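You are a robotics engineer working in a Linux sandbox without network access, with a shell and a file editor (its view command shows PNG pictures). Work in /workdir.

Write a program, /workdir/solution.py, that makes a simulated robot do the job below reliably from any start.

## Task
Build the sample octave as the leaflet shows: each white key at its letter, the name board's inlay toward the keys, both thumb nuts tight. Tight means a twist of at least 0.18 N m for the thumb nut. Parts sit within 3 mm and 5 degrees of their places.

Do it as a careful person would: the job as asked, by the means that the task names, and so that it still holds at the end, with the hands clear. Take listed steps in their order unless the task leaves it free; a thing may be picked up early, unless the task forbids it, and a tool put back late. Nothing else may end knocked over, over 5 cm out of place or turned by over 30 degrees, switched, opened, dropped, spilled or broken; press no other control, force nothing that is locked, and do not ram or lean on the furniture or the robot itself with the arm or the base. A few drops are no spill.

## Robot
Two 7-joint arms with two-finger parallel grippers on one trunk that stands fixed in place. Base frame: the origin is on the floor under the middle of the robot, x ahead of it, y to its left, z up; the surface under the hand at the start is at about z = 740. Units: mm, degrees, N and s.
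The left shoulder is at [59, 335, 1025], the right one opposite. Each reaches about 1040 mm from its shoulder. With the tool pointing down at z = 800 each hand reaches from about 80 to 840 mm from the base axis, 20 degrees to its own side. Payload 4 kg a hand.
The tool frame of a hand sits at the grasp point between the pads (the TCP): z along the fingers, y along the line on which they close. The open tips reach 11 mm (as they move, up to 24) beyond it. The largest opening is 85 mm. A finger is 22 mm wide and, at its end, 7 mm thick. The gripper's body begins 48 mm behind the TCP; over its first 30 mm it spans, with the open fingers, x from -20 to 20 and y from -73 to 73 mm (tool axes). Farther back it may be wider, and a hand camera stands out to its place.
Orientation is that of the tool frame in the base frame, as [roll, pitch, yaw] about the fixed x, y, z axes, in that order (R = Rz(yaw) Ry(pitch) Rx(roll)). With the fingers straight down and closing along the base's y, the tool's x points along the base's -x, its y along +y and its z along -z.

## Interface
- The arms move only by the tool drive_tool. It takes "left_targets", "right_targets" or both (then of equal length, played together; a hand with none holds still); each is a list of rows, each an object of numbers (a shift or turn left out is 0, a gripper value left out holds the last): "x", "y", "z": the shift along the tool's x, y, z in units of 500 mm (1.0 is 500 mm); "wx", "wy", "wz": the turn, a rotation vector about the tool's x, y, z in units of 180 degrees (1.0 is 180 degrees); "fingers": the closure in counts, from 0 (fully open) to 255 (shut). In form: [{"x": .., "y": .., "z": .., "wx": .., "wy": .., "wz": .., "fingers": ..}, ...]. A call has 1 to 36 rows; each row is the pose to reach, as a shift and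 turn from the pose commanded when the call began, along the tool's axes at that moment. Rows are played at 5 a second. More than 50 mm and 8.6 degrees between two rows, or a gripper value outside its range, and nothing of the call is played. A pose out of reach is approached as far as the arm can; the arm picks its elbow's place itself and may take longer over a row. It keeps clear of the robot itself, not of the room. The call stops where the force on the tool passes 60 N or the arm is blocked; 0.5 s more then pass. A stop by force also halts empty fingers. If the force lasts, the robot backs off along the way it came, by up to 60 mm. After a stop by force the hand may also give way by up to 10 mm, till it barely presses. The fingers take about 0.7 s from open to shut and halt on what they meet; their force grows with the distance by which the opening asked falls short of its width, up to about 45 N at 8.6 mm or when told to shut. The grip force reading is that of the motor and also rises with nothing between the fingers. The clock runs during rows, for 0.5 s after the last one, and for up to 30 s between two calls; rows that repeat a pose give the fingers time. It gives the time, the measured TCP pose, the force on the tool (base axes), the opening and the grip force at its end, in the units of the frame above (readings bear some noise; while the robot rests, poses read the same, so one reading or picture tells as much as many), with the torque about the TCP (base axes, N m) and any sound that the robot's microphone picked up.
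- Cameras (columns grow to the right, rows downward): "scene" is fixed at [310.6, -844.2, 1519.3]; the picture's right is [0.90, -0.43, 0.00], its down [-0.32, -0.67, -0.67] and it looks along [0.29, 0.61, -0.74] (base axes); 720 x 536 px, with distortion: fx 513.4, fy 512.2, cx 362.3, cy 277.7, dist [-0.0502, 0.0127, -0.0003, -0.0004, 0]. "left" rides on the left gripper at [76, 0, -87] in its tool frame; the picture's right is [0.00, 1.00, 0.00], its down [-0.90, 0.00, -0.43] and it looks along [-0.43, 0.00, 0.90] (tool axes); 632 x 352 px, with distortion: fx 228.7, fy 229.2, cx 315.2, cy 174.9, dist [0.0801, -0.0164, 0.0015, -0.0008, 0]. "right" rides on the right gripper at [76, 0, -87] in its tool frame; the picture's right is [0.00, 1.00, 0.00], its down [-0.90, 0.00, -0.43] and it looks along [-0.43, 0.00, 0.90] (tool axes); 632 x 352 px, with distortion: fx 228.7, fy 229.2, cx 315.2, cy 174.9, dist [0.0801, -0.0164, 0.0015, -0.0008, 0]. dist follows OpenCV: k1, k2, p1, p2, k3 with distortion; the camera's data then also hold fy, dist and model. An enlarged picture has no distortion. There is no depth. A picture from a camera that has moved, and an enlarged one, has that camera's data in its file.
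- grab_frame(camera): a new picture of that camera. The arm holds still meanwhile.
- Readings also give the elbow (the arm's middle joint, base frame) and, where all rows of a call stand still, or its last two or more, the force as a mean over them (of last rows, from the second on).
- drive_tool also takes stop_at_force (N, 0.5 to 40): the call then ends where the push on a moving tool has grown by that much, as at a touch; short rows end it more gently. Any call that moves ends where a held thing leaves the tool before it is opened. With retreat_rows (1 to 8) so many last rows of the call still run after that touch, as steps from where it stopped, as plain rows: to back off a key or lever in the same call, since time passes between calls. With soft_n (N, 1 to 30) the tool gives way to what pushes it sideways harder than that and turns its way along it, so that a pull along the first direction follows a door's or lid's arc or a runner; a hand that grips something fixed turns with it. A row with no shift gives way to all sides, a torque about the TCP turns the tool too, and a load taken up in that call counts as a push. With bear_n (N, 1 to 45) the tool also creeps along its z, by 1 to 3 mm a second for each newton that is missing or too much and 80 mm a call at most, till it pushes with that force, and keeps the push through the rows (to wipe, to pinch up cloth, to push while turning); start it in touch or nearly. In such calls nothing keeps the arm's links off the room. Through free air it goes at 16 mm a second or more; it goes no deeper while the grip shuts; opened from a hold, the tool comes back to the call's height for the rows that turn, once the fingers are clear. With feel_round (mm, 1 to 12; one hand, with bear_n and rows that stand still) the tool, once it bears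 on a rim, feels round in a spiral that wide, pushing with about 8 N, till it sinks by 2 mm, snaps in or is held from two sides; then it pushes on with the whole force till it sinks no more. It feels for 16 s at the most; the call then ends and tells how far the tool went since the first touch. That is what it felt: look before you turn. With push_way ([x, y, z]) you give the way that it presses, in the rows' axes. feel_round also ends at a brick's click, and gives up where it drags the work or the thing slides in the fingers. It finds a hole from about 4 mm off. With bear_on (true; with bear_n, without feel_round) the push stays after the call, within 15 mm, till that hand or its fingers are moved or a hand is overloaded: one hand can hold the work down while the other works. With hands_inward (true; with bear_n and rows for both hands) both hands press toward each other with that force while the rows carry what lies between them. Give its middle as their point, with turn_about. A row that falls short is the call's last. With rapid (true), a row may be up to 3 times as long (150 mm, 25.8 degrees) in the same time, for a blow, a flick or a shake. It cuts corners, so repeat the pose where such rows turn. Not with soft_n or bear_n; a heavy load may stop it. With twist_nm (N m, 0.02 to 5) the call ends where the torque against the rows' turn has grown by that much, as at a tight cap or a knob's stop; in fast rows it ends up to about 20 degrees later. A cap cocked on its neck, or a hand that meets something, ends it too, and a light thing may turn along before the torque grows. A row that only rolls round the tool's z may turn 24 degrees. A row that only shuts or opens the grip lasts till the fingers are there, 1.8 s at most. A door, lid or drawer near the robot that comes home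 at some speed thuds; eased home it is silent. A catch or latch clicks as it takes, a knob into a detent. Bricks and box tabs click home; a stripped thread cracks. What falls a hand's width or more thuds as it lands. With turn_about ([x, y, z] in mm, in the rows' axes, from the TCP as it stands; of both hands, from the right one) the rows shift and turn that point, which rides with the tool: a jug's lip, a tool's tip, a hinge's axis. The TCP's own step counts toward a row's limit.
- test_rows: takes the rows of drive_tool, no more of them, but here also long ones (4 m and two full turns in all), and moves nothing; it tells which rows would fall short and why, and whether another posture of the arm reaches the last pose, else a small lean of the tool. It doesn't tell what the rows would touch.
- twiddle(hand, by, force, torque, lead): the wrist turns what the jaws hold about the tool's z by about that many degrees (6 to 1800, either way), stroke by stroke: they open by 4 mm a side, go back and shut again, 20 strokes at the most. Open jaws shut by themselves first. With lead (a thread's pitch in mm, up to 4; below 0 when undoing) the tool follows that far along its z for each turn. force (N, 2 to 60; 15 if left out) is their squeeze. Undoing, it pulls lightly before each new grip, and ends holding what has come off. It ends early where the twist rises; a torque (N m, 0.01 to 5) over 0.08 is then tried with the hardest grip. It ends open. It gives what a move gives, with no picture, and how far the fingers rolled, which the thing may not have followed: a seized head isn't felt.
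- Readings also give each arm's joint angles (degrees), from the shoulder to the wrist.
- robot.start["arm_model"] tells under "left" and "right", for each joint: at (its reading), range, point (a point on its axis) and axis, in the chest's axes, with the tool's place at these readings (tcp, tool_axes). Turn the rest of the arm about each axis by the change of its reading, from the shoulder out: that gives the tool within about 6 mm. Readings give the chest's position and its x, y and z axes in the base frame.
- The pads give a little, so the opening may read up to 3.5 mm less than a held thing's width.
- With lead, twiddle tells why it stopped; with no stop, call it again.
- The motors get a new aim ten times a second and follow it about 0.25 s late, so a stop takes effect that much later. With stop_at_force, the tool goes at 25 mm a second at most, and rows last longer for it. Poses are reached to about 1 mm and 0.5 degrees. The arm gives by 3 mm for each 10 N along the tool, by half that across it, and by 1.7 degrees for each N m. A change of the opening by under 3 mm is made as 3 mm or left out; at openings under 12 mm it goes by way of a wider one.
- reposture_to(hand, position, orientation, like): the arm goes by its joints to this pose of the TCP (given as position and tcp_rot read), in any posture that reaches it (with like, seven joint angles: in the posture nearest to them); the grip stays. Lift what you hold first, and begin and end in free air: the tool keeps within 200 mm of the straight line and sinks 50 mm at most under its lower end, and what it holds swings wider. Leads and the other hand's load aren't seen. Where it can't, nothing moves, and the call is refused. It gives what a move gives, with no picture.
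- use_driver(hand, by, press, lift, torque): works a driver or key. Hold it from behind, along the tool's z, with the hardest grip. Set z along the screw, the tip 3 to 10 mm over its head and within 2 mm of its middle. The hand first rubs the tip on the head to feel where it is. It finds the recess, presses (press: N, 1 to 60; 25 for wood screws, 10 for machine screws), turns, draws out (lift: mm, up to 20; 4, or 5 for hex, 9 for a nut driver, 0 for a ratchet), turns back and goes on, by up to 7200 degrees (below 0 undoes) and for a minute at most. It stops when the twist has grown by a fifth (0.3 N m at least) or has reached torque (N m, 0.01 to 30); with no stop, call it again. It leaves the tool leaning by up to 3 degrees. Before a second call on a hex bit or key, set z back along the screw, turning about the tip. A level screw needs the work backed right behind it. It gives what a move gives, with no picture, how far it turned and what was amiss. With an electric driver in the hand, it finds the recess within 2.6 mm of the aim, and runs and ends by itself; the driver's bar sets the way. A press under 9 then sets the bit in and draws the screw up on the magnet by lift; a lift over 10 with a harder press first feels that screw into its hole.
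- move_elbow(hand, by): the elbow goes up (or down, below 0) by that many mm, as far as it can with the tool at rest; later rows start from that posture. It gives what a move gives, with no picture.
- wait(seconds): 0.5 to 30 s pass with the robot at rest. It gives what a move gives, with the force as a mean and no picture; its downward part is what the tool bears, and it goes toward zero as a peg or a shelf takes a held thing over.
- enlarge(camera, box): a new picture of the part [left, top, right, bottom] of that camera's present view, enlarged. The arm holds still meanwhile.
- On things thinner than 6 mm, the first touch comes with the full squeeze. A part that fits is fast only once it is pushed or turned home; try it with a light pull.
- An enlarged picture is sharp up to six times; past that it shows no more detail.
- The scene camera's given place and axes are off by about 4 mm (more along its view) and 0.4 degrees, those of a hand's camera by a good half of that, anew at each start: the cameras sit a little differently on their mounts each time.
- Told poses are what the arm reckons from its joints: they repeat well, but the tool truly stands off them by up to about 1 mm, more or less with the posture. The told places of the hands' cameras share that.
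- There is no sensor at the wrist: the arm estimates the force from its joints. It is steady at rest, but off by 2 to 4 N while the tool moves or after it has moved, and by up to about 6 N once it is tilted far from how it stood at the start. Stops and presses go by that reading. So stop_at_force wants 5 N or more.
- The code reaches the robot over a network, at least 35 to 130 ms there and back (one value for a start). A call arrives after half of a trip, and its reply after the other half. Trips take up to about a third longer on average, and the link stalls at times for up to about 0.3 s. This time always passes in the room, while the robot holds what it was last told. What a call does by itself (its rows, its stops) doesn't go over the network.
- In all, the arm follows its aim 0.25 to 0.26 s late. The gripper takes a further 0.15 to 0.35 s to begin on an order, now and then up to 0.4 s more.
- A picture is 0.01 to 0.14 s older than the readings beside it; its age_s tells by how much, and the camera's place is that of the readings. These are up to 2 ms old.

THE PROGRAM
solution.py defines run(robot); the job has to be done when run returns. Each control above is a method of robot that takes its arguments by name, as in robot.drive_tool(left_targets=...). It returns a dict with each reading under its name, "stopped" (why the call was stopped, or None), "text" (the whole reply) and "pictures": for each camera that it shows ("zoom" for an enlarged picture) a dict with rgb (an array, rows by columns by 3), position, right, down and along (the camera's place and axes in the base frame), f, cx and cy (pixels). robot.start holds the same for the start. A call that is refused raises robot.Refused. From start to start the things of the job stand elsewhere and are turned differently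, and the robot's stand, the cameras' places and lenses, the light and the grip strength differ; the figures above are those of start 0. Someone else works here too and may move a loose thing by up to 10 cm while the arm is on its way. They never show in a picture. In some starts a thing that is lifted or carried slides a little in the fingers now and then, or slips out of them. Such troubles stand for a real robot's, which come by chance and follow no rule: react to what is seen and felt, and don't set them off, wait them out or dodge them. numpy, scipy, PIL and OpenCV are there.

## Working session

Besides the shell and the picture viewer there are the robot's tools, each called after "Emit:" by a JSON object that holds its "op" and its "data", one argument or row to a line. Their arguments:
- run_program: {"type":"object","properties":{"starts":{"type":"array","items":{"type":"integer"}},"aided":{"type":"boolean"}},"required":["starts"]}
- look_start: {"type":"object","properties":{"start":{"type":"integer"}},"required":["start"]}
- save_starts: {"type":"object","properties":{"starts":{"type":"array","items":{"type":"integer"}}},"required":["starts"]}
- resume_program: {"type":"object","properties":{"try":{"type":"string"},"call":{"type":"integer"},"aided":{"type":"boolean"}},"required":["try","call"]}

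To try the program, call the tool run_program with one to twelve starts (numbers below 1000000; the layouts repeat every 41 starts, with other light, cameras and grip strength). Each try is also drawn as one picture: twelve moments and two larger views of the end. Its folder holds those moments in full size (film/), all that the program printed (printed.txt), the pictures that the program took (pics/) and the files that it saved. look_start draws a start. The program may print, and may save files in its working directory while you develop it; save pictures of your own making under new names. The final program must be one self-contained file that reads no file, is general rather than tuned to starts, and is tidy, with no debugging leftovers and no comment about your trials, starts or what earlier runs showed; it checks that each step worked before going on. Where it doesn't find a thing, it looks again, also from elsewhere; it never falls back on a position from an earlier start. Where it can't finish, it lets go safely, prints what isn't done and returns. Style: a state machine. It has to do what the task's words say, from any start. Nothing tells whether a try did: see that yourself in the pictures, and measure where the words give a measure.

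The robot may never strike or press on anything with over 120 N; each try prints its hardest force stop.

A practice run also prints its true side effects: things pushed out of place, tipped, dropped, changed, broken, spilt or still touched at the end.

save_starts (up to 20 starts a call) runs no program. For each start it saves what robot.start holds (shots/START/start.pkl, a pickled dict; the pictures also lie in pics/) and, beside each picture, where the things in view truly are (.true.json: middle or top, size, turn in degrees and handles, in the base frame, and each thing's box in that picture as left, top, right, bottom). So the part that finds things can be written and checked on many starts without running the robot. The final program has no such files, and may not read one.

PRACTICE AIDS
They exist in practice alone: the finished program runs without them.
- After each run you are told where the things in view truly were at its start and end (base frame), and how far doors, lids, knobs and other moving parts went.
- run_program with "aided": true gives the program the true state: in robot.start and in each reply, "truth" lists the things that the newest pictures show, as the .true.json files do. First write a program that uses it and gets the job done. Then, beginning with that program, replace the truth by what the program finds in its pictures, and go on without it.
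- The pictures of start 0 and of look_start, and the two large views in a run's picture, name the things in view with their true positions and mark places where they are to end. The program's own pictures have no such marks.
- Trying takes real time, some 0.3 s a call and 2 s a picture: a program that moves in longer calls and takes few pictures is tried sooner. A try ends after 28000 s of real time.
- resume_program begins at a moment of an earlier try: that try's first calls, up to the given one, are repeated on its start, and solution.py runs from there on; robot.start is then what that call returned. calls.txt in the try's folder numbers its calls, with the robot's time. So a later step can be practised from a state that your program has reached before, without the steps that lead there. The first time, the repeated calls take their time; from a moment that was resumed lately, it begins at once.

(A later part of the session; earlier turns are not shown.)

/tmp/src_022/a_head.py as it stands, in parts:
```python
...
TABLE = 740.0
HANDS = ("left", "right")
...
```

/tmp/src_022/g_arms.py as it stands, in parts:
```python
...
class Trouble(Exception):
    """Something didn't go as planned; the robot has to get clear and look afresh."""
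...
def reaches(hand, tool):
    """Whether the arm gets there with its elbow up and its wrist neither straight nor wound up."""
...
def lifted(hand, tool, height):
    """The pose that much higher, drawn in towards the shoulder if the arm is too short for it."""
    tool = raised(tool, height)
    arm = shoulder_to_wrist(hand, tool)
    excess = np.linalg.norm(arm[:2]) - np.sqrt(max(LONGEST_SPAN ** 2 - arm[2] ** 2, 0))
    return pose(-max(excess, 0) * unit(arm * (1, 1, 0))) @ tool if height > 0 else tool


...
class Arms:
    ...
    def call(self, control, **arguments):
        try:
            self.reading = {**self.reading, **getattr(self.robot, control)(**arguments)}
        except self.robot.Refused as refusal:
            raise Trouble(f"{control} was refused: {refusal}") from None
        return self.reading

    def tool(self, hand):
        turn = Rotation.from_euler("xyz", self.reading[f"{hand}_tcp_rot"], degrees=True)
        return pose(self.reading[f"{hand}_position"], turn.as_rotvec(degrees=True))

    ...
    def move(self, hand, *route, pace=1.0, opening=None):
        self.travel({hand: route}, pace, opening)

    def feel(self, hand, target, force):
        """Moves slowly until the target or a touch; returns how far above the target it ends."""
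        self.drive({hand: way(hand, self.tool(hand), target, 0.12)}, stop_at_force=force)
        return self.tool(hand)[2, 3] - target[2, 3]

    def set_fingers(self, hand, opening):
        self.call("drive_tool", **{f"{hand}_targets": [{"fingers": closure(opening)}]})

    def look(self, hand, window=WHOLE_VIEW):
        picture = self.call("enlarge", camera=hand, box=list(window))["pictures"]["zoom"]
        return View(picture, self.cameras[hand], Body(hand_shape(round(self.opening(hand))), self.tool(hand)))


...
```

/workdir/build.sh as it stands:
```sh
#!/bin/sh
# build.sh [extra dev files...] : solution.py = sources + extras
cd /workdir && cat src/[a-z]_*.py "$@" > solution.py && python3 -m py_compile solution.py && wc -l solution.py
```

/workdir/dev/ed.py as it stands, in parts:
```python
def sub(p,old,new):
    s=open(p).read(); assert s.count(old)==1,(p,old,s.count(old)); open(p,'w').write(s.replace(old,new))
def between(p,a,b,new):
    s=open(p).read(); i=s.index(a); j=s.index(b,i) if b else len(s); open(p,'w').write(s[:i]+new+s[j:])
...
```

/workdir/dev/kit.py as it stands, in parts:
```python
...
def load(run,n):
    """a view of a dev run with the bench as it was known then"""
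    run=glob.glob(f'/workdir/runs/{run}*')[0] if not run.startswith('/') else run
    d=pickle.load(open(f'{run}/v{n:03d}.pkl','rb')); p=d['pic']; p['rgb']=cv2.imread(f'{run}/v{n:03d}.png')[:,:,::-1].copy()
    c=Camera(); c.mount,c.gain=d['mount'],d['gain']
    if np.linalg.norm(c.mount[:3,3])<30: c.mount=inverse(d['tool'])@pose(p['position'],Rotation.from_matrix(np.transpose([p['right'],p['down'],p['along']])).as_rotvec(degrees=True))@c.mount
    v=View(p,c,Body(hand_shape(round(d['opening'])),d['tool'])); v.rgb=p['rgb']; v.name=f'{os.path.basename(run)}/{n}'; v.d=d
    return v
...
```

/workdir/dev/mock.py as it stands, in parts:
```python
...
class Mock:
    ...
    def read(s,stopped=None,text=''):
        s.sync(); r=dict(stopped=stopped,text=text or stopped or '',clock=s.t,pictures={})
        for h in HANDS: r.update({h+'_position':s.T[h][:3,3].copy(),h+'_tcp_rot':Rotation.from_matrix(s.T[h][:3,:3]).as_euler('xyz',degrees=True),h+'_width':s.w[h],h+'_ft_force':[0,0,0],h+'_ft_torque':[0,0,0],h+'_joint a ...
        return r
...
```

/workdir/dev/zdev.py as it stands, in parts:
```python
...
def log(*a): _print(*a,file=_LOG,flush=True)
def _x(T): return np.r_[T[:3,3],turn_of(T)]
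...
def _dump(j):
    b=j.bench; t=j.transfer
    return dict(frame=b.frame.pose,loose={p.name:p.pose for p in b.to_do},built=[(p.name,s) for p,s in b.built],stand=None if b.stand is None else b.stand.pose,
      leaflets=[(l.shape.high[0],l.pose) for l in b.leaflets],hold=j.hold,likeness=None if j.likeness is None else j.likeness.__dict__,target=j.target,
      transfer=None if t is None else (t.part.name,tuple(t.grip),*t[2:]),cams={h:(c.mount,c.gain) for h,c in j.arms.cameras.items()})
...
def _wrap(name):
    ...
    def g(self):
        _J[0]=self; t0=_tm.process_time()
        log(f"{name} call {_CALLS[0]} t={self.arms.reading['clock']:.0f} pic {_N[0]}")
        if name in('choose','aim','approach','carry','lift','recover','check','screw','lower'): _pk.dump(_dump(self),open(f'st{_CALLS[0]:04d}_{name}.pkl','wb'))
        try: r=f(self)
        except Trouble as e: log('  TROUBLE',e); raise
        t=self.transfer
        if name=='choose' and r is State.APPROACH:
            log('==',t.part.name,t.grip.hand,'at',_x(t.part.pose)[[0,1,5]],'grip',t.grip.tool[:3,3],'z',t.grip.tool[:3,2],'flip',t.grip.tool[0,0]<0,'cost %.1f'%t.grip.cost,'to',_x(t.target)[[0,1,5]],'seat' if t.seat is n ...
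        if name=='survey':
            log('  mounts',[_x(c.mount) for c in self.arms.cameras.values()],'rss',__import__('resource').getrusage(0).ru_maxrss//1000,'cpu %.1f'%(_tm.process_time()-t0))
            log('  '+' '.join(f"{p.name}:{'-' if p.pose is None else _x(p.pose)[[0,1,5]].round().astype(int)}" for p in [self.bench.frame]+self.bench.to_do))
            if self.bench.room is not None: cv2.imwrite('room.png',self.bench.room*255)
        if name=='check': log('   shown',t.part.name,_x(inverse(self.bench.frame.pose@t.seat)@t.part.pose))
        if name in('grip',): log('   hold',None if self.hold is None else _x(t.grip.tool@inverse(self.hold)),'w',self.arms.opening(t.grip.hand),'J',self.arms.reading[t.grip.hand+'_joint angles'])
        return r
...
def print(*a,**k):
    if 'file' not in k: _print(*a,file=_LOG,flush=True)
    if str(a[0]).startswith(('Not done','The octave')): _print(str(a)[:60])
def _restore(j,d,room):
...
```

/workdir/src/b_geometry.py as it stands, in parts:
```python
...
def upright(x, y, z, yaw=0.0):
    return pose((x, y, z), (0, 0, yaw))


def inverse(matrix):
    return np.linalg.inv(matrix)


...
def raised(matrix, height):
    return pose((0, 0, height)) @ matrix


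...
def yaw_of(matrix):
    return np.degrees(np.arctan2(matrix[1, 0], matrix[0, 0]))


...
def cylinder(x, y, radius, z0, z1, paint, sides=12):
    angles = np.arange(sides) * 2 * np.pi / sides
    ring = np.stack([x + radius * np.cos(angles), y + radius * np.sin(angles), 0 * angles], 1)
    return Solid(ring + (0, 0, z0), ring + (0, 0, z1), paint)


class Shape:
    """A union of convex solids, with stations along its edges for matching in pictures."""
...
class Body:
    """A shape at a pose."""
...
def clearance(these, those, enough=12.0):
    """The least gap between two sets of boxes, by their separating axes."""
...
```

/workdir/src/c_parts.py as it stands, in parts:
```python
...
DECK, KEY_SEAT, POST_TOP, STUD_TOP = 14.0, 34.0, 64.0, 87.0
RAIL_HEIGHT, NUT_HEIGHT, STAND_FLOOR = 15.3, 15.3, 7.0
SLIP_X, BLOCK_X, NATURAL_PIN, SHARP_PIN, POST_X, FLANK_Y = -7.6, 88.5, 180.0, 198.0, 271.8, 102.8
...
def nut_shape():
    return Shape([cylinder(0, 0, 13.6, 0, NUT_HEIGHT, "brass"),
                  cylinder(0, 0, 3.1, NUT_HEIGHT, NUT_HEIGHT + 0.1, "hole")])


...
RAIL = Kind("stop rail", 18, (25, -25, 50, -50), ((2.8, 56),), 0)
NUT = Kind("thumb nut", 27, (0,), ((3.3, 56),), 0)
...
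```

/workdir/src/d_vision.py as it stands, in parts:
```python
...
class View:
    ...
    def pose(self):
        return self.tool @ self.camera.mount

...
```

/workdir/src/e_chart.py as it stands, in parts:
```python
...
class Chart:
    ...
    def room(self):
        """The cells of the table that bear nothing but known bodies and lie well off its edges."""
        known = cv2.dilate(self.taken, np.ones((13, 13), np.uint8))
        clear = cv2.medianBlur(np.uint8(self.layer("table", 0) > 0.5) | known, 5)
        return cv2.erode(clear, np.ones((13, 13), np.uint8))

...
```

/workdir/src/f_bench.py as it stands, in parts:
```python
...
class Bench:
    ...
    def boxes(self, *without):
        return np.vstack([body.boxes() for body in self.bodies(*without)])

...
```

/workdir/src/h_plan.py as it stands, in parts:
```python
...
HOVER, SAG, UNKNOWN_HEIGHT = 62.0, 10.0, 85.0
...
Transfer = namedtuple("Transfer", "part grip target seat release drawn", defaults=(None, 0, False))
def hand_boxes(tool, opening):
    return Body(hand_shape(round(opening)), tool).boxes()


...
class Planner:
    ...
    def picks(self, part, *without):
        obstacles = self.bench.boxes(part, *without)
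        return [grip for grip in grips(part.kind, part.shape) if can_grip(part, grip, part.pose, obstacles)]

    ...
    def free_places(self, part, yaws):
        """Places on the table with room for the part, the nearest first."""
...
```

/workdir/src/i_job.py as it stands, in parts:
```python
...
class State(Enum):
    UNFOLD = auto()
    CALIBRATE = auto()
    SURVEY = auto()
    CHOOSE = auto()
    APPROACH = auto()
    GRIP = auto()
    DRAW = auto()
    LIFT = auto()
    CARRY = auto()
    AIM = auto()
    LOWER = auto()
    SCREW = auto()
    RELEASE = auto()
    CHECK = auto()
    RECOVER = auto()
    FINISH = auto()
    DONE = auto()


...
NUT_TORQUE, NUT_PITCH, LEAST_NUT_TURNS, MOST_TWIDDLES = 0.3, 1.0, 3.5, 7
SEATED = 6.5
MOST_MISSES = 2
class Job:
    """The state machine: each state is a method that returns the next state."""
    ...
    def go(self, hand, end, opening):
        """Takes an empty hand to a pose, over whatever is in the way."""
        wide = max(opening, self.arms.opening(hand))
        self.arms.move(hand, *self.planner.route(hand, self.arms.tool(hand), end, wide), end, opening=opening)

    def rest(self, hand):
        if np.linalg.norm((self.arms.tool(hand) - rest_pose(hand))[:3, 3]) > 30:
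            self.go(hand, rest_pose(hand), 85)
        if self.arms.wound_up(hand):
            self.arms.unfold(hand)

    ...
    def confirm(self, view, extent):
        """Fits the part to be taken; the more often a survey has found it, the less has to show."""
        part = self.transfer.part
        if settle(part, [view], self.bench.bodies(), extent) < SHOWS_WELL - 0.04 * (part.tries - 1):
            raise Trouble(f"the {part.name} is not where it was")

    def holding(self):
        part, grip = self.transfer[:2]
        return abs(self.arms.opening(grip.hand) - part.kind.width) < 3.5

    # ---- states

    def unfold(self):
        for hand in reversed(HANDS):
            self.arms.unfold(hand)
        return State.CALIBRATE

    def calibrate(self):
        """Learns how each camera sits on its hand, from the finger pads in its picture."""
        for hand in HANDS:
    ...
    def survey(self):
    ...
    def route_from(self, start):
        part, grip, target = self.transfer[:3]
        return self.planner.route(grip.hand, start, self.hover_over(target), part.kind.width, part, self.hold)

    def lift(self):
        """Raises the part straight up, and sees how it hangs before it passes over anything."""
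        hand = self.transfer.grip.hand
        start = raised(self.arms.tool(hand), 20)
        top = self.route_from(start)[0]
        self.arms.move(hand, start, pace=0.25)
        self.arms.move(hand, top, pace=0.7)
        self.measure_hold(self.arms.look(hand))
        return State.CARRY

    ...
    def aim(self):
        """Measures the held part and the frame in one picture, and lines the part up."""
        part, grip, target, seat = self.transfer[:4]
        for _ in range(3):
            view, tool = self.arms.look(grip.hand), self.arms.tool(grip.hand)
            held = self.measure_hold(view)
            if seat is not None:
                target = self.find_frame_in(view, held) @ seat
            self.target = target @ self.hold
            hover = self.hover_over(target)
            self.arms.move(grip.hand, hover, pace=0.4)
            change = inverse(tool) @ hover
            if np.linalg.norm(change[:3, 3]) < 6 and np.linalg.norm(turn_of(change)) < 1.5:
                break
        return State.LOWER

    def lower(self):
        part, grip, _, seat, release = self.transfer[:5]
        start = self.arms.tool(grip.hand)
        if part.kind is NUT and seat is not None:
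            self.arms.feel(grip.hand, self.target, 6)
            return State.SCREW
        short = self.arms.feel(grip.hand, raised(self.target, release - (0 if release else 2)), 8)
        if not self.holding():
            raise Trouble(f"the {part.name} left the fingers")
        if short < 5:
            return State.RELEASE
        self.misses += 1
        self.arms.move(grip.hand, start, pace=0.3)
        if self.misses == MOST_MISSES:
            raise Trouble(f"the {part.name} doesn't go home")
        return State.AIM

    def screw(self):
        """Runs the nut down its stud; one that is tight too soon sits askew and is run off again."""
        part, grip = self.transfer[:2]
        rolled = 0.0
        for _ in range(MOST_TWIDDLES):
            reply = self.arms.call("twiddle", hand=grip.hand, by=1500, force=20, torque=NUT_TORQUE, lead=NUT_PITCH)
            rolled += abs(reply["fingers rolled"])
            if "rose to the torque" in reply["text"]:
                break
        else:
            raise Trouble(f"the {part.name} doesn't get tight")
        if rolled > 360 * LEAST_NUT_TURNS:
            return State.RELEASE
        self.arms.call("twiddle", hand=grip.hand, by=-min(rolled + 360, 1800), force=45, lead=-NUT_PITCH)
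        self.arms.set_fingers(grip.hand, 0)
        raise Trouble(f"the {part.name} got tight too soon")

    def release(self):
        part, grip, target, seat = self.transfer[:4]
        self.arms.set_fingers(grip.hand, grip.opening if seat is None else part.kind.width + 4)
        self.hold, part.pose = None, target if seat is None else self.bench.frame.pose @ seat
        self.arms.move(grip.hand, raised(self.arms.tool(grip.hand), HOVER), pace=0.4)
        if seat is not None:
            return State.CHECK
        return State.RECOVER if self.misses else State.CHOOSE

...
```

```bash
cd /workdir; cat dev/ed.py; cp -r src /tmp/src_026; cat > /tmp/e.py <<'EOF'
exec(open('/workdir/dev/ed.py').read())
sub(P,'''    return Shape([cylinder(0, 0, 13.6, 0, NUT_HEIGHT, "brass"),
                  cylinder(0, 0, 3.1, NUT_HEIGHT, NUT_HEIGHT + 0.1, "hole")])''','''    return Shape([cylinder(0, 0, 7, 0, 5, "brass"), cylinder(0, 0, 14, 5, 15, "brass"),
                  cylinder(0, 0, 3.1, -0.1, 15.1, "hole")])''')
sub(P,'RAIL_HEIGHT, NUT_HEIGHT, STAND_FLOOR = 15.3, 15.3, 7.0','RAIL_HEIGHT, STAND_FLOOR = 15.3, 7.0')
sub(J,'''    SCREW = auto()''','''    THREAD = auto()
    SCREW = auto()''')
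sub(J,'''SEATED = 6.5''','''NUT_NUDGES = ((0, 0), (0, 0), (0, 1.5), (0, -1.5), (1.5, 0), (-1.5, 0))
SEATED = 6.5''')
sub(J,'''                break
        return State.LOWER
''','''                break
        return State.THREAD if part.kind is NUT and seat is not None else State.LOWER
''')
between(J,'''    def lower(self):''','''    def release(self):''','''    def lower(self):
        part, grip, _, _, release = self.transfer[:5]
        start = self.arms.tool(grip.hand)
        short = self.arms.feel(grip.hand, raised(self.target, release - (0 if release else 2)), 8)
        self.check_grip()
        return State.RELEASE if short < 5 else self.retry(start, MOST_MISSES)

    def thread(self):
        """Starts the nut on its stud, and tries it with a light pull before the fingers open."""
        hand = self.transfer.grip.hand
        start = self.arms.tool(hand)
        self.arms.feel(hand, upright(*NUT_NUDGES[self.misses], 0) @ self.target, 6)
        turned = self.arms.tool(hand) @ inverse(self.hold) @ upright(0, 0, -1.5, -120) @ self.hold
        self.arms.move(hand, turned)
        short = -self.arms.feel(hand, raised(turned, 12), 8)
        self.check_grip()
        return State.SCREW if short > 6 else self.retry(start, len(NUT_NUDGES))

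    def screw(self):
        """Runs the nut down its stud; one that is tight too soon sits askew and is run off again."""
        part, grip = self.transfer[:2]
        rolled = 0.0
        for _ in range(MOST_TWIDDLES):
            reply = self.arms.call("twiddle", hand=grip.hand, by=1500, force=20, torque=NUT_TORQUE, lead=NUT_PITCH)
            rolled += abs(reply["fingers rolled"])
            if reply["stopped"]:
                break
        if "rose to the torque" not in reply["text"]:
            raise Trouble(f"the {part.name} doesn't get tight")
        if rolled > 360 * LEAST_NUT_TURNS:
            return State.RELEASE
        self.arms.call("twiddle", hand=grip.hand, by=-min(rolled + 480, 1800), force=45, lead=-NUT_PITCH)
        self.arms.set_fingers(grip.hand, 0)
        raise Trouble(f"the {part.name} got tight too soon")

''')
sub(J,'''    # ---- states
''','''    def check_grip(self):
        if not self.holding():
            raise Trouble(f"the {self.transfer.part.name} left the fingers")

    def retry(self, hover, most):
        """Backs off to aim again, unless the part has missed its place too often."""
        self.misses += 1
        self.arms.move(self.transfer.grip.hand, hover, pace=0.3)
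        if self.misses >= most:
            raise Trouble(f"the {self.transfer.part.name} doesn't go home")
        return State.AIM

    # ---- states
''')
sub(J,'''        part, grip = self.transfer[:2]
        self.arms.move(grip.hand, *self.route_from(self.arms.tool(grip.hand)), pace=0.7)
        if not self.holding():
            raise Trouble(f"the {part.name} left the fingers")
''','''        hand = self.transfer.grip.hand
        self.arms.move(hand, *self.route_from(self.arms.tool(hand)), pace=0.7)
        self.check_grip()
''')
EOF
python3 /tmp/e.py; grep -n NUT_HEIGHT src/*; grep -h "twiddle" runs/0*/log.txt | sed 's/call [0-9]*//; s/rolled: [0-9.]*//; s/strokes: [0-9]*//' | sort | uniq -c; grep -n -A12 "twiddle" runs/026_start56/calls.txt | head -5 | cut -c1-300
```

```text
def sub(p,old,new):
    s=open(p).read(); assert s.count(old)==1,(p,old,s.count(old)); open(p,'w').write(s.replace(old,new))
def between(p,a,b,new):
    s=open(p).read(); i=s.index(a); j=s.index(b,i) if b else len(s); open(p,'w').write(s[:i]+new+s[j:])
G,P,V,C,B,A,L,J=('/workdir/src/'+n+'.py' for n in('b_geometry','c_parts','d_vision','e_chart','f_bench','g_arms','h_plan','i_job')); Z='/workdir/dev/zdev.py'
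     64     twiddle fingers  / 
      3     twiddle fingers  /  / stopped: the grip shut on nothing
     11     twiddle fingers  /  / stopped: the jaws are shut, and hold nothing
     32     twiddle fingers  /  / stopped: the twist at the wrist rose to the torque asked for
395:395 760.5 s twiddle
396:396 820.0 s twiddle
397:397 872.2 s twiddle
398-398 873.4 s drive_tool
399-399 875.2 s drive_tool
```

```bash
cd /workdir; cat > /tmp/e.py <<'EOF'
exec(open('/workdir/dev/ed.py').read())
sub(J,'''            if reply["stopped"]:
                break
''','''            if "rose to the torque" in reply["text"] or "nothing" in reply["text"]:
                break
''')
sub(Z,"'screw','lower')","'screw','lower','thread')")
EOF
python3 /tmp/e.py; cat > dev/t56.py <<'EOF'
def run(robot):
    import os
    j=Job(robot); path='/workdir/runs/026_start56/st0428_lower.pkl'; d=_pk.load(open(path,'rb'))
    _restore(j,d,cv2.imread(os.path.dirname(path)+'/room.png',0)//255); _J[0]=j
    _CALLS[0]=428; _N[0]=500
    j.arms.call('wait',seconds=0.5)
    j.target=pose((0,-2,0))@j.target
    j.choose=lambda: State.DONE
    j.survey=lambda: State.DONE
    j.run(State.THREAD)
EOF
./build.sh dev/zdev.py dev/t56.py
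```

```text
1837 solution.py
```

Emit:
{"op": "resume_program", "data": {
  "try": "026_start56",
  "call": 428
}}

```text
start 56: the program ran to its end; ended at 1132 s after 19 calls; force stops 0; side effects: none; picture: runs/029_start56/film.png
truly, at the start (base frame, mm): sample key frame middle [652.0, -78.0, 783.0], turned -88.0 degrees; natural key middle [640.0, 193.0, 755.0], turned -90.0 degrees; sharp key middle [666.0, 152.0, 759.0], turned -90.0 degrees; natural key middle [666.0, -244.0, 755.0], turned -90.0 degrees; sharp key middle [676.0, -282.0, 759.0], turned -89.0 degrees; natural key middle [609.0, -451.0, 755.0], turned -88.0 degrees; natural key middle [722.0, -379.0, 755.0], turned -90.0 degrees; sharp key middle [621.0, 239.0, 759.0], turned -92.0 degrees; natural key middle [530.0, 97.0, 755.0], turned -95.0 degrees; sharp key middle [666.0, -417.0, 759.0], turned -90.0 degrees; natural key middle [640.0, 289.0, 755.0], turned -90.0 degrees; sharp key middle [637.0, 333.0, 759.0], turned -90.0 degrees; natural key middle [603.0, -330.0, 755.0], turned -91.0 degrees; bass key block middle [522.0, 377.0, 784.0], turned -87.0 degrees; treble key block middle [534.0, -511.0, 784.0], turned -84.0 degrees; key slip middle [550.0, 439.0, 757.0], turned 8.0 degrees
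truly, at the end (base frame, mm): sample key frame middle [524.0, -80.0, 783.0], turned -88.0 degrees; natural key middle [520.0, -9.0, 791.0], turned -88.0 degrees; sharp key middle [548.0, -87.0, 795.0], turned -88.0 degrees; natural key middle [521.0, -33.0, 791.0], turned -88.0 degrees; sharp key middle [547.0, -46.0, 795.0], turned -88.0 degrees; natural key middle [522.0, -56.0, 791.0], turned -88.0 degrees; natural key middle [522.0, -80.0, 791.0], turned -88.0 degrees; sharp key middle [546.0, -18.0, 795.0], turned -88.0 degrees; natural key middle [523.0, -103.0, 791.0], turned -88.0 degrees; sharp key middle [549.0, -114.0, 795.0], turned -88.0 degrees; natural key middle [524.0, -127.0, 791.0], turned -88.0 degrees; sharp key middle [550.0, -141.0, 795.0], turned -88.0 degrees; natural key middle [525.0, -150.0, 791.0], turned -88.0 degrees; bass key block middle [522.0, 377.0, 784.0], turned -87.0 degrees; treble key block middle [534.0, -511.0, 784.0], turned -84.0 degrees; key slip middle [550.0, 439.0, 757.0], turned 8.0 degrees
```

```bash
cd /workdir; cat runs/029_start56/log.txt | sed 's/  */ /g' | cut -c1-200
```

```text
thread call 429 t=923 pic 500
 call 430 drive_tool stopped in row 4 (right hand): the force on the tool changed by as much as was asked; the 
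 feel from [-0.45 2.07 11.59] [-0. -0.07 -0.09] to [-0.15 1.67 4.19] [-0.1 0.03 -0.09] F [ 1.1 0.5 -1.9] w 26.4
 feel from [ -0.15 -1.3 -10.3 ] [0.15 0.01 0. ] to [ 0.65 0.7 -0.1 ] [-0.15 -0.09 0.2 ] F [-0.7 -1.5 -1.7] w 26.4
aim call 435 t=942 pic 500
 like v501 196 q 0.52 slid [-0.75 0.5 0. ]
 fit v501 142 q 0.80 [ 0.78 -0.25 2.41 -0.07 0.07 -0.28]
thread call 437 t=945 pic 501
 call 438 drive_tool stopped in row 4 (right hand): the force on the tool changed by as much as was asked; the 
 feel from [-0.21 -0.75 13.59] [ 0.07 0.07 -0.17] to [0.09 0.05 4.29] [ 0.07 0.07 -0.17] F [-0.8 0.4 0.2] w 26.4
 call 440 drive_tool stopped in row 3 (right hand): the force on the tool changed by as much as was asked; the 
 feel from [ -0.55 -0.31 -10.9 ] [-0.3 -0.1 0.3] to [ -0.65 -0.21 -10.9 ] [-0. -0. -0.1] F [-1.2 -0.4 -2.7] w 25.9
screw call 440 t=951 pic 501
 call 441 twiddle fingers rolled: 770.0 / strokes: 5
 call 442 twiddle fingers rolled: 720.0 / strokes: 5
 call 443 twiddle fingers rolled: 412.0 / strokes: 5 / stopped: the twist at the wrist rose to the torque asked for
release call 443 t=1126 pic 501
check call 445 t=1128 pic 501
 fit v502 142 q 0.85 [ 0.73 -0.77 3.26 0.02 0.07 -0.16]
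 fit v502 3 q 0.81 [-0.02 0.01 -3.62 -0. -0.46 0. ]
 shown right thumb nut [-0.15 -0.03 3.28 0.02 3.11 0. ]
```

```bash
cd /workdir; cat > dev/topple.py <<'EOF'
def run(robot):
    import os
    S=int(os.getcwd().split('start')[-1]) if 'start' in os.getcwd() else 0
    j=Job(robot); _J[0]=j; A=j.arms; b=j.bench; pl=j.planner
    j.unfold(); j.calibrate(); j.survey()
    log('cwd',os.getcwd()); rng=np.random.default_rng(S)
    forced=S%2==1
    by={p.name:p for p in b.to_do}
    names=['name board','key slip','stop rail','bass key block','left thumb nut','right thumb nut','key '+'CDEFGAB'[S%7],'sharp 1']+([] if forced else ['treble key block','key '+'CDEFGAB'[(S+3)%7],'sharp 2'])
    def lowest(T,op):
        r=hand_boxes(T,op); return (r[:,0,2]-(r[:,1]*abs(r[:,2:,2])).sum(1)).min()
    for n in names:
        part=by[n]
        if part.pose is None: continue
        choice=pl.picks(part)
        if not choice: log('RES no pick',n); continue
        plan=None
        if forced:
            ob=b.boxes(part); sgn=rng.choice([-1,1])
            for place in pl.free_places(part,(yaw_of(part.pose),yaw_of(part.pose)+60)):
                if clearance(Body(part.shape,place).boxes(),ob,100)<75: continue
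                for g in choice[:40]:
                    if abs(g.tool[2,2])<.95: continue
                    R=pose(turn=(sgn*(62 if part.kind in(RAIL,NUT) else 50),0,0))
                    T=place@R@g.tool; T=raised(T,TABLE+6-min(lowest(T,part.kind.width+26),T[2,3]-(place@g.tool)[2,3]+TABLE-part.kind.width/2))
                    out=T@pose((0,0,-70))
                    if all(reaches(g.hand,x) for x in (T,out,raised(T,90))) and all(clearance(hand_boxes(x,part.kind.width+26),ob)>8 for x in (T,out)): plan=(g,place,T,out); break
                if plan: break
            if not plan: log('RES no plan',n); continue
        grip=plan[0] if plan else choice[0]; h=grip.hand
        j.transfer=Transfer(part,grip,part.pose); part.tries=1
        try:
            j.rest('left' if h=='right' else 'right')
            j.go(h,raised(part.pose@grip.tool,HOVER),grip.opening)
            j.confirm(A.look(h),10)
            A.feel(h,part.pose@grip.tool,8); A.set_fingers(h,0)
            T=A.tool(h); A.move(h,raised(T,20),pace=.25); A.move(h,lifted(h,T,150 if forced else 108),pace=.7)
            if forced:
                g,place,T,out=plan
                A.move(h,lifted(h,T,150),raised(T,30),pace=.7); A.move(h,T,pace=.3)
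                A.set_fingers(h,part.kind.width+26); A.move(h,out,pace=.3); A.move(h,raised(out,80)); part.pose=place
                log('RES toppled',n,_x(place)[[0,1,5]],'sgn',sgn)
            else:
                A.set_fingers(h,part.kind.width+16); log('RES dropped',n,_x(part.pose)[[0,1,5]])
        except Trouble as e:
            log('RES',n,'trouble',e)
            try: A.set_fingers(h,85); A.move(h,lifted(h,A.tool(h),120))
            except Trouble: pass
    for h in HANDS: j.rest(h)
    j.transfer=None; j.hold=None
    log('RES survey at call',_CALLS[0],'pic',_N[0]); _pk.dump(_dump(j),open(f'st{_CALLS[0]:04d}_survey.pkl','wb')); cv2.imwrite('room0.png',b.room*255)
    j.survey()
    log('RES end call',_CALLS[0])
    for box_ in ((180,60,720,400),):
        cv2.imwrite('scene.png',A.call('enlarge',camera='scene',box=list(box_))['pictures']['zoom']['rgb'][:,:,::-1])
EOF
./build.sh dev/zdev.py dev/topple.py; python3 - <<'EOF'
import os
print(os.popen('ls /workdir/runs/026_start56 | head -30 | tr "\n" " "; cat /workdir/runs/026_start56/printed.txt | head').read())
EOF
```

```text
1882 solution.py
calls.txt film film.png log.txt pics printed.txt room.png solution.py st0054_approach.pkl st0054_choose.pkl st0063_approach.pkl st0063_choose.pkl st0069_lift.pkl st0072_carry.pkl st0073_aim.pkl st0077_lower.pkl st0080_check.pkl st0082_approach.pkl st0082_choose.pkl st0088_lift.pkl st0091_carry.pkl st0092_aim.pkl st0096_lower.pkl st0099_check.pkl st0101_approach.pkl st0101_choose.pkl st0106_lift.pkl st0109_carry.pkl st0110_aim.pkl st0114_lower.pkl ('Not done:', 'right thumb nut, bass key block, treble key b
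```

```bash
cd /workdir; python3 - <<'EOF'
s=open('dev/topple.py').read()
s=s.replace("""    S=int(os.getcwd().split('start')[-1]) if 'start' in os.getcwd() else 0
""","""    S=int(abs(sum(robot.start['left_position']))*10)%1000
    if 'start' in os.getcwd(): S=int(''.join(c for c in os.getcwd().split('start')[-1] if c.isdigit()) or S)
""")
open('dev/topple.py','w').write(s)
EOF
./build.sh dev/zdev.py dev/topple.py
```

```text
1883 solution.py
```

Emit:
{"op": "run_program", "data": {
  "starts": [82,83,84,85,86,87,88,89]
}}

```text
start 82: the program ran to its end; ended at 296 s after 178 calls; force stops 0; side effects: none; picture: runs/030_start82/film.png
truly, at the start (base frame, mm): sample key frame middle [608.0, -74.0, 783.0], turned -89.0 degrees; natural key middle [577.0, 200.0, 755.0], turned -88.0 degrees; sharp key middle [575.0, 135.0, 759.0], turned -92.0 degrees; natural key middle [556.0, -235.0, 755.0], turned -90.0 degrees; sharp key middle [661.0, -272.0, 759.0], turned -89.0 degrees; natural key middle [568.0, -473.0, 755.0], turned -89.0 degrees; natural key middle [648.0, -361.0, 755.0], turned -91.0 degrees; sharp key middle [666.0, 242.0, 759.0], turned -90.0 degrees; natural key middle [637.0, 88.0, 755.0], turned -88.0 degrees; sharp key middle [699.0, -404.0, 759.0], turned -89.0 degrees; natural key middle [644.0, 287.0, 755.0], turned -91.0 degrees; sharp key middle [666.0, 332.0, 759.0], turned -90.0 degrees; natural key middle [655.0, -321.0, 755.0], turned -90.0 degrees; bass key block middle [529.0, 388.0, 784.0], turned -80.0 degrees; treble key block middle [554.0, -525.0, 784.0], turned 90.0 degrees; key slip middle [661.0, 454.0, 757.0], turned -2.0 degrees
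truly, at the end (base frame, mm): sample key frame middle [608.0, -74.0, 783.0], turned -89.0 degrees; natural key middle [577.0, 200.0, 755.0], turned -88.0 degrees; sharp key middle [575.0, 135.0, 759.0], turned -92.0 degrees; natural key middle [554.0, -234.0, 755.0], turned -90.0 degrees; sharp key middle [656.0, -271.0, 759.0], turned -89.0 degrees; natural key middle [568.0, -473.0, 755.0], turned -89.0 degrees; natural key middle [648.0, -361.0, 755.0], turned -91.0 degrees; sharp key middle [666.0, 242.0, 759.0], turned -90.0 degrees; natural key middle [637.0, 88.0, 755.0], turned -88.0 degrees; sharp key middle [693.0, -404.0, 759.0], turned -88.0 degrees; natural key middle [642.0, 288.0, 755.0], turned -91.0 degrees; sharp key middle [666.0, 332.0, 759.0], turned -90.0 degrees; natural key middle [655.0, -321.0, 755.0], turned -90.0 degrees; bass key block middle [549.0, 402.0, 784.0], turned -80.0 degrees; treble key block middle [559.0, -525.0, 784.0], turned 89.0 degrees; key slip middle [662.0, 450.0, 757.0], turned -9.0 degrees

start 83: the program ran to its end; ended at 265 s after 149 calls; force stops 1, the hardest at 62 N; side effects: none; picture: runs/030_start83/film.png
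truly, at the start (base frame, mm): sample key frame middle [651.0, -61.0, 783.0], turned -89.0 degrees; natural key middle [598.0, 199.0, 755.0], turned -89.0 degrees; sharp key middle [678.0, 154.0, 759.0], turned -91.0 degrees; natural key middle [648.0, -247.0, 755.0], turned -89.0 degrees; sharp key middle [665.0, -288.0, 759.0], turned -88.0 degrees; natural key middle [579.0, -456.0, 755.0], turned -89.0 degrees; natural key middle [562.0, -371.0, 755.0], turned -90.0 degrees; sharp key middle [651.0, 238.0, 759.0], turned -89.0 degrees; natural key middle [592.0, 104.0, 755.0], turned -93.0 degrees; sharp key middle [689.0, -412.0, 759.0], turned -93.0 degrees; natural key middle [602.0, 283.0, 755.0], turned -88.0 degrees; sharp key middle [706.0, 344.0, 759.0], turned -89.0 degrees; natural key middle [651.0, -326.0, 755.0], turned -90.0 degrees; bass key block middle [451.0, 401.0, 784.0], turned -96.0 degrees; treble key block middle [551.0, -519.0, 784.0], turned -93.0 degrees; key slip middle [541.0, 457.0, 757.0], turned -1.0 degrees
truly, at the end (base frame, mm): sample key frame middle [651.0, -61.0, 783.0], turned -89.0 degrees; natural key middle [598.0, 199.0, 755.0], turned -89.0 degrees; sharp key middle [678.0, 154.0, 759.0], turned -91.0 degrees; natural key middle [648.0, -247.0, 755.0], turned -89.0 degrees; sharp key middle [665.0, -288.0, 759.0], turned -88.0 degrees; natural key middle [579.0, -456.0, 755.0], turned -89.0 degrees; natural key middle [562.0, -371.0, 755.0], turned -90.0 degrees; sharp key middle [651.0, 238.0, 759.0], turned -89.0 degrees; natural key middle [592.0, 104.0, 755.0], turned -93.0 degrees; sharp key middle [689.0, -412.0, 759.0], turned -93.0 degrees; natural key middle [602.0, 283.0, 755.0], turned -88.0 degrees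; sharp key middle [706.0, 344.0, 759.0], turned -89.0 degrees; natural key middle [651.0, -326.0, 755.0], turned -90.0 degrees; bass key block middle [339.0, 533.0, 784.0], turned -26.0 degrees; treble key block middle [551.0, -519.0, 784.0], turned -93.0 degrees; key slip middle [499.0, 598.0, 765.0], turned -13.0 degrees

start 84: the program ran to its end; ended at 286 s after 175 calls; force stops 0; side effects: oct bass block was dropped, not set down; oct key9 was dropped, not set down; oct key1 was dropped, not set down; oct key4 was dropped, not set down; picture: runs/030_start84/film.png
truly, at the start (base frame, mm): sample key frame middle [636.0, -118.0, 783.0], turned -86.0 degrees; natural key middle [547.0, 146.0, 755.0], turned -90.0 degrees; sharp key middle [690.0, 107.0, 759.0], turned -90.0 degrees; natural key middle [631.0, -291.0, 755.0], turned -89.0 degrees; sharp key middle [656.0, -330.0, 759.0], turned -90.0 degrees; natural key middle [662.0, -504.0, 755.0], turned -91.0 degrees; natural key middle [617.0, -422.0, 755.0], turned -94.0 degrees; sharp key middle [692.0, 183.0, 759.0], turned -90.0 degrees; natural key middle [624.0, 67.0, 755.0], turned -89.0 degrees; sharp key middle [666.0, -467.0, 759.0], turned -90.0 degrees; natural key middle [679.0, 237.0, 755.0], turned -92.0 degrees; sharp key middle [653.0, 283.0, 759.0], turned -87.0 degrees; natural key middle [618.0, -368.0, 755.0], turned -91.0 degrees; bass key block middle [566.0, 350.0, 784.0], turned -93.0 degrees; treble key block middle [545.0, -572.0, 784.0], turned -98.0 degrees; key slip middle [815.0, 396.0, 757.0], turned 177.0 degrees
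truly, at the end (base frame, mm): sample key frame middle [636.0, -118.0, 783.0], turned -86.0 degrees; natural key middle [545.0, 146.0, 755.0], turned -90.0 degrees; sharp key middle [690.0, 107.0, 759.0], turned -90.0 degrees; natural key middle [631.0, -291.0, 755.0], turned -89.0 degrees; sharp key middle [651.0, -329.0, 759.0], turned -90.0 degrees; natural key middle [662.0, -503.0, 755.0], turned -91.0 degrees; natural key middle [615.0, -424.0, 755.0], turned -94.0 degrees; sharp key middle [692.0, 183.0, 759.0], turned -90.0 degrees; natural key middle [624.0, 67.0, 755.0], turned -89.0 degrees; sharp key middle [661.0, -466.0, 759.0], turned -90.0 degrees; natural key middle [679.0, 237.0, 755.0], turned -92.0 degrees; sharp key middle [653.0, 283.0, 759.0], turned -87.0 degrees; natural key middle [618.0, -368.0, 755.0], turned -91.0 degrees; bass key block middle [565.0, 350.0, 784.0], turned -93.0 degrees; treble key block middle [545.0, -572.0, 784.0], turned -98.0 degrees; key slip middle [818.0, 395.0, 757.0], turned 177.0 degrees

start 85: the program ran to its end; ended at 277 s after 160 calls; force stops 1, the hardest at 63 N; side effects: none; picture: runs/030_start85/film.png
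truly, at the start (base frame, mm): sample key frame middle [704.0, -116.0, 783.0], turned -90.0 degrees; natural key middle [723.0, 137.0, 755.0], turned -90.0 degrees; sharp key middle [724.0, 94.0, 759.0], turned -89.0 degrees; natural key middle [701.0, -284.0, 755.0], turned -90.0 degrees; sharp key middle [684.0, -332.0, 759.0], turned -91.0 degrees; natural key middle [669.0, -511.0, 755.0], turned -91.0 degrees; natural key middle [678.0, -423.0, 755.0], turned -90.0 degrees; sharp key middle [631.0, 185.0, 759.0], turned -85.0 degrees; natural key middle [701.0, 51.0, 755.0], turned 92.0 degrees; sharp key middle [721.0, -472.0, 759.0], turned -89.0 degrees; natural key middle [698.0, 232.0, 755.0], turned -90.0 degrees; sharp key middle [729.0, 273.0, 759.0], turned -88.0 degrees; natural key middle [681.0, -372.0, 755.0], turned -91.0 degrees; bass key block middle [593.0, 345.0, 784.0], turned -96.0 degrees; treble key block middle [567.0, -587.0, 784.0], turned -91.0 degrees; key slip middle [616.0, 406.0, 757.0], turned 4.0 degrees
truly, at the end (base frame, mm): sample key frame middle [704.0, -116.0, 783.0], turned -90.0 degrees; natural key middle [723.0, 137.0, 755.0], turned -90.0 degrees; sharp key middle [724.0, 94.0, 759.0], turned -89.0 degrees; natural key middle [369.0, -49.0, 755.0], turned -31.0 degrees; sharp key middle [684.0, -332.0, 759.0], turned -91.0 degrees; natural key middle [669.0, -511.0, 755.0], turned -91.0 degrees; natural key middle [678.0, -423.0, 755.0], turned -90.0 degrees; sharp key middle [631.0, 185.0, 759.0], turned -85.0 degrees; natural key middle [701.0, 51.0, 755.0], turned 92.0 degrees; sharp key middle [721.0, -472.0, 759.0], turned -89.0 degrees; natural key middle [698.0, 232.0, 755.0], turned -90.0 degrees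; sharp key middle [729.0, 273.0, 759.0], turned -88.0 degrees; natural key middle [681.0, -372.0, 755.0], turned -91.0 degrees; bass key block middle [371.0, 574.0, 784.0], turned -27.0 degrees; treble key block middle [567.0, -587.0, 784.0], turned -91.0 degrees; key slip middle [427.0, 397.0, 747.0], turned 65.0 degrees

start 86: the program ran to its end; ended at 322 s after 190 calls; force stops 0; side effects: none; picture: runs/030_start86/film.png
truly, at the start (base frame, mm): sample key frame middle [644.0, -155.0, 783.0], turned -90.0 degrees; natural key middle [691.0, 107.0, 755.0], turned -89.0 degrees; sharp key middle [676.0, 62.0, 759.0], turned -94.0 degrees; natural key middle [531.0, -329.0, 755.0], turned -86.0 degrees; sharp key middle [666.0, -382.0, 759.0], turned -90.0 degrees; natural key middle [660.0, -560.0, 755.0], turned -90.0 degrees; natural key middle [659.0, -468.0, 755.0], turned -92.0 degrees; sharp key middle [674.0, 155.0, 759.0], turned -90.0 degrees; natural key middle [620.0, 8.0, 755.0], turned -87.0 degrees; sharp key middle [625.0, -513.0, 759.0], turned -89.0 degrees; natural key middle [695.0, 200.0, 755.0], turned -94.0 degrees; sharp key middle [656.0, 251.0, 759.0], turned -90.0 degrees; natural key middle [640.0, -422.0, 755.0], turned -90.0 degrees; bass key block middle [554.0, 297.0, 784.0], turned -89.0 degrees; treble key block middle [547.0, -623.0, 784.0], turned -79.0 degrees; key slip middle [503.0, 365.0, 757.0], turned -5.0 degrees
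truly, at the end (base frame, mm): sample key frame middle [644.0, -155.0, 783.0], turned -90.0 degrees; natural key middle [691.0, 107.0, 755.0], turned -89.0 degrees; sharp key middle [670.0, 62.0, 759.0], turned -94.0 degrees; natural key middle [531.0, -329.0, 755.0], turned -86.0 degrees; sharp key middle [666.0, -382.0, 759.0], turned -90.0 degrees; natural key middle [661.0, -560.0, 755.0], turned -90.0 degrees; natural key middle [659.0, -468.0, 755.0], turned -92.0 degrees; sharp key middle [674.0, 155.0, 759.0], turned -90.0 degrees; natural key middle [620.0, 8.0, 755.0], turned -87.0 degrees; sharp key middle [625.0, -513.0, 759.0], turned -89.0 degrees; natural key middle [693.0, 201.0, 755.0], turned -94.0 degrees; sharp key middle [660.0, 252.0, 759.0], turned -90.0 degrees; natural key middle [640.0, -422.0, 755.0], turned -90.0 degrees; bass key block middle [557.0, 303.0, 784.0], turned -85.0 degrees; treble key block middle [546.0, -622.0, 784.0], turned -80.0 degrees; key slip middle [506.0, 365.0, 757.0], turned -4.0 degrees

start 87: the program ran to its end; ended at 259 s after 151 calls; force stops 0; side effects: none; picture: runs/030_start87/film.png
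truly, at the start (base frame, mm): sample key frame middle [699.0, -110.0, 783.0], turned -90.0 degrees; natural key middle [700.0, 153.0, 755.0], turned -91.0 degrees; sharp key middle [716.0, 102.0, 759.0], turned -90.0 degrees; natural key middle [678.0, -274.0, 755.0], turned -90.0 degrees; sharp key middle [684.0, -316.0, 759.0], turned -90.0 degrees; natural key middle [690.0, -507.0, 755.0], turned -90.0 degrees; natural key middle [786.0, -430.0, 755.0], turned -89.0 degrees; sharp key middle [716.0, 192.0, 759.0], turned -90.0 degrees; natural key middle [679.0, 65.0, 755.0], turned -90.0 degrees; sharp key middle [716.0, -467.0, 759.0], turned -90.0 degrees; natural key middle [787.0, 236.0, 755.0], turned 93.0 degrees; sharp key middle [667.0, 294.0, 759.0], turned -87.0 degrees; natural key middle [682.0, -369.0, 755.0], turned -89.0 degrees; bass key block middle [560.0, 349.0, 784.0], turned -93.0 degrees; treble key block middle [615.0, -566.0, 784.0], turned -85.0 degrees; key slip middle [554.0, 397.0, 757.0], turned 0.0 degrees
truly, at the end (base frame, mm): sample key frame middle [699.0, -110.0, 783.0], turned -90.0 degrees; natural key middle [700.0, 153.0, 755.0], turned -91.0 degrees; sharp key middle [716.0, 102.0, 759.0], turned -90.0 degrees; natural key middle [678.0, -274.0, 755.0], turned -90.0 degrees; sharp key middle [338.0, -126.0, 759.0], turned -29.0 degrees; natural key middle [690.0, -507.0, 755.0], turned -90.0 degrees; natural key middle [786.0, -430.0, 755.0], turned -89.0 degrees; sharp key middle [716.0, 192.0, 759.0], turned -90.0 degrees; natural key middle [679.0, 65.0, 755.0], turned -90.0 degrees; sharp key middle [716.0, -467.0, 759.0], turned -90.0 degrees; natural key middle [787.0, 236.0, 755.0], turned 93.0 degrees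; sharp key middle [667.0, 294.0, 759.0], turned -87.0 degrees; natural key middle [682.0, -369.0, 755.0], turned -89.0 degrees; bass key block middle [447.0, 480.0, 784.0], turned -91.0 degrees; treble key block middle [615.0, -566.0, 784.0], turned -85.0 degrees; key slip middle [554.0, 397.0, 757.0], turned 0.0 degrees

start 88: the program ran to its end; ended at 287 s after 177 calls; force stops 0; side effects: none; picture: runs/030_start88/film.png
truly, at the start (base frame, mm): sample key frame middle [644.0, -56.0, 783.0], turned -89.0 degrees; natural key middle [618.0, 189.0, 755.0], turned -90.0 degrees; sharp key middle [666.0, 152.0, 759.0], turned -90.0 degrees; natural key middle [584.0, -222.0, 755.0], turned -91.0 degrees; sharp key middle [675.0, -278.0, 759.0], turned -93.0 degrees; natural key middle [635.0, -451.0, 755.0], turned -91.0 degrees; natural key middle [633.0, -384.0, 755.0], turned -90.0 degrees; sharp key middle [637.0, 246.0, 759.0], turned -92.0 degrees; natural key middle [672.0, 111.0, 755.0], turned -91.0 degrees; sharp key middle [666.0, -417.0, 759.0], turned -90.0 degrees; natural key middle [640.0, 289.0, 755.0], turned -90.0 degrees; sharp key middle [626.0, 334.0, 759.0], turned -88.0 degrees; natural key middle [626.0, -327.0, 755.0], turned -87.0 degrees; bass key block middle [535.0, 398.0, 784.0], turned -98.0 degrees; treble key block middle [564.0, -520.0, 784.0], turned -87.0 degrees; key slip middle [594.0, 462.0, 757.0], turned 3.0 degrees
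truly, at the end (base frame, mm): sample key frame middle [644.0, -56.0, 783.0], turned -89.0 degrees; natural key middle [617.0, 190.0, 755.0], turned -91.0 degrees; sharp key middle [666.0, 152.0, 759.0], turned -90.0 degrees; natural key middle [584.0, -222.0, 755.0], turned -91.0 degrees; sharp key middle [670.0, -277.0, 759.0], turned -93.0 degrees; natural key middle [635.0, -451.0, 755.0], turned -91.0 degrees; natural key middle [633.0, -384.0, 755.0], turned -90.0 degrees; sharp key middle [637.0, 246.0, 759.0], turned -92.0 degrees; natural key middle [670.0, 111.0, 755.0], turned -91.0 degrees; sharp key middle [661.0, -416.0, 759.0], turned -90.0 degrees; natural key middle [640.0, 289.0, 755.0], turned -90.0 degrees; sharp key middle [626.0, 334.0, 759.0], turned -88.0 degrees; natural key middle [626.0, -327.0, 755.0], turned -87.0 degrees; bass key block middle [537.0, 398.0, 784.0], turned -98.0 degrees; treble key block middle [583.0, -519.0, 784.0], turned -100.0 degrees; key slip middle [598.0, 462.0, 757.0], turned 3.0 degrees

start 89: the program ran to its end; ended at 277 s after 164 calls; force stops 0; side effects: none; picture: runs/030_start89/film.png
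truly, at the start (base frame, mm): sample key frame middle [621.0, -78.0, 783.0], turned -91.0 degrees; natural key middle [645.0, 187.0, 755.0], turned -90.0 degrees; sharp key middle [639.0, 133.0, 759.0], turned -91.0 degrees; natural key middle [640.0, -237.0, 755.0], turned -90.0 degrees; sharp key middle [684.0, -276.0, 759.0], turned -93.0 degrees; natural key middle [673.0, -456.0, 755.0], turned -91.0 degrees; natural key middle [666.0, -374.0, 755.0], turned -89.0 degrees; sharp key middle [628.0, 235.0, 759.0], turned -85.0 degrees; natural key middle [624.0, 86.0, 755.0], turned -90.0 degrees; sharp key middle [666.0, -417.0, 759.0], turned -90.0 degrees; natural key middle [712.0, 289.0, 755.0], turned -89.0 degrees; sharp key middle [662.0, 341.0, 759.0], turned -94.0 degrees; natural key middle [640.0, -322.0, 755.0], turned -90.0 degrees; bass key block middle [561.0, 394.0, 784.0], turned -92.0 degrees; treble key block middle [452.0, -523.0, 784.0], turned -91.0 degrees; key slip middle [486.0, 476.0, 757.0], turned 6.0 degrees
truly, at the end (base frame, mm): sample key frame middle [621.0, -78.0, 783.0], turned -91.0 degrees; natural key middle [645.0, 187.0, 755.0], turned -90.0 degrees; sharp key middle [639.0, 133.0, 759.0], turned -91.0 degrees; natural key middle [640.0, -237.0, 755.0], turned -90.0 degrees; sharp key middle [684.0, -276.0, 759.0], turned -93.0 degrees; natural key middle [673.0, -456.0, 755.0], turned -91.0 degrees; natural key middle [666.0, -374.0, 755.0], turned -89.0 degrees; sharp key middle [628.0, 235.0, 759.0], turned -85.0 degrees; natural key middle [624.0, 86.0, 755.0], turned -90.0 degrees; sharp key middle [666.0, -417.0, 759.0], turned -90.0 degrees; natural key middle [712.0, 289.0, 755.0], turned -89.0 degrees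; sharp key middle [662.0, 341.0, 759.0], turned -94.0 degrees; natural key middle [640.0, -322.0, 755.0], turned -90.0 degrees; bass key block middle [356.0, 713.0, 758.0], turned -115.0 degrees; treble key block middle [452.0, -523.0, 784.0], turned -91.0 degrees; key slip middle [348.0, 359.0, 757.0], turned 65.0 degrees
```

```bash
cd /workdir; for r in runs/030_*; do echo $r; grep "^RES\|^cwd" $r/log.txt | sed 's/  */ /g; s/^RES //; s/\.[0-9]*//g' | tr '\n' ';' | cut -c1-600; echo; done
```

```text
runs/030_start82
cwd /workdir/runs/030_start82;dropped name board [ 791 389 -164];dropped key slip [660 454 -1];no pick stop rail;dropped bass key block [526 387 10];dropped left thumb nut [ 774 -514 -7];dropped right thumb nut [ 690 -542 -1];dropped key A [656 285 -0];dropped sharp 1 [ 665 -271 1];dropped treble key block [ 553 -524 -179 ];dropped key D [ 568 -234 0];dropped sharp 2 [ 703 -403 1];survey at call 129 pic 44;end call 177;

runs/030_start83
cwd /workdir/runs/030_start83;name board trouble the left arm fell short;key slip trouble the left arm fell short;no plan stop rail;toppled bass key block [340 520 54] sgn -1;toppled left thumb nut [ 300 -400 1] sgn -1;no plan right thumb nut;no plan key B;no plan sharp 1;survey at call 100 pic 38;end call 148;

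runs/030_start84
cwd /workdir/runs/030_start84;dropped name board [765 340 179];dropped key slip [814 395 177 ];no pick stop rail;dropped bass key block [563 350 -3];dropped left thumb nut [ 758 -550 1];dropped right thumb nut [ 691 -570 -3];dropped key C [559 151 -0];dropped sharp 1 [ 661 -329 -0];treble key block trouble the treble key block is not where it was;dropped key F [ 629 -417 -4];dropped sharp 2 [ 671 -466 -0];survey at call 126 pic 44;end call 174;

runs/030_start85
cwd /workdir/runs/030_start85;name board trouble the left arm fell short;toppled key slip [420 400 64] sgn -1;no plan stop rail;toppled bass key block [380 560 54] sgn -1;toppled left thumb nut [ 420 -440 -6] sgn 1;no plan right thumb nut;toppled key D [380 -40 59] sgn 1;no plan sharp 1;survey at call 111 pic 39;end call 159;

runs/030_start86
cwd /workdir/runs/030_start86;dropped name board [ 773 311 -169];dropped key slip [501 365 175 ];dropped stop rail [ 688 -699 7];dropped bass key block [551 297 1];dropped left thumb nut [ 864 -533 -0];dropped right thumb nut [ 674 -626 -4];dropped key E [ 672 -564 -0];dropped sharp 1 [680 62 -3];dropped treble key block [ 544 -623 10];dropped key A [706 198 -4 ];dropped sharp 2 [660 251 -0];survey at call 141 pic 45;end call 189;

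runs/030_start87
cwd /workdir/runs/030_start87;no plan name board;no pick key slip;toppled stop rail [ 340 -320 59] sgn 1;bass key block trouble stopped in row 4 (left hand): the held thing left the tool; the commanded pose is now the measured one;toppled left thumb nut [ 420 -520 -2] sgn 1;no plan right thumb nut;no plan key F;toppled sharp 1 [ 340 -120 60] sgn 1;survey at call 102 pic 38;end call 150;

runs/030_start88
cwd /workdir/runs/030_start88;dropped name board [ 869 369 -168];dropped key slip [ 593 462 -177 ];no pick stop rail;dropped bass key block [534 398 -8];left thumb nut trouble the left thumb nut is not where it was;dropped right thumb nut [ 806 -516 -3];dropped key G [684 113 -1];dropped sharp 1 [ 679 -277 -2];dropped treble key block [ 563 -519 3 ];dropped key C [630 194 -0];dropped sharp 2 [ 670 -416 0];survey at call 128 pic 44;end call 176;

runs/030_start89
cwd /workdir/runs/030_start89;toppled name board [ 380 560 -161] sgn 1;toppled key slip [340 360 66] sgn 1;toppled stop rail [ 300 -360 -138] sgn -1;toppled bass key block [340 680 -1] sgn 1;no plan left thumb nut;toppled right thumb nut [ 260 -560 -6] sgn 1;no plan key A;no plan sharp 1;survey at call 115 pic 39;end call 163;
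```

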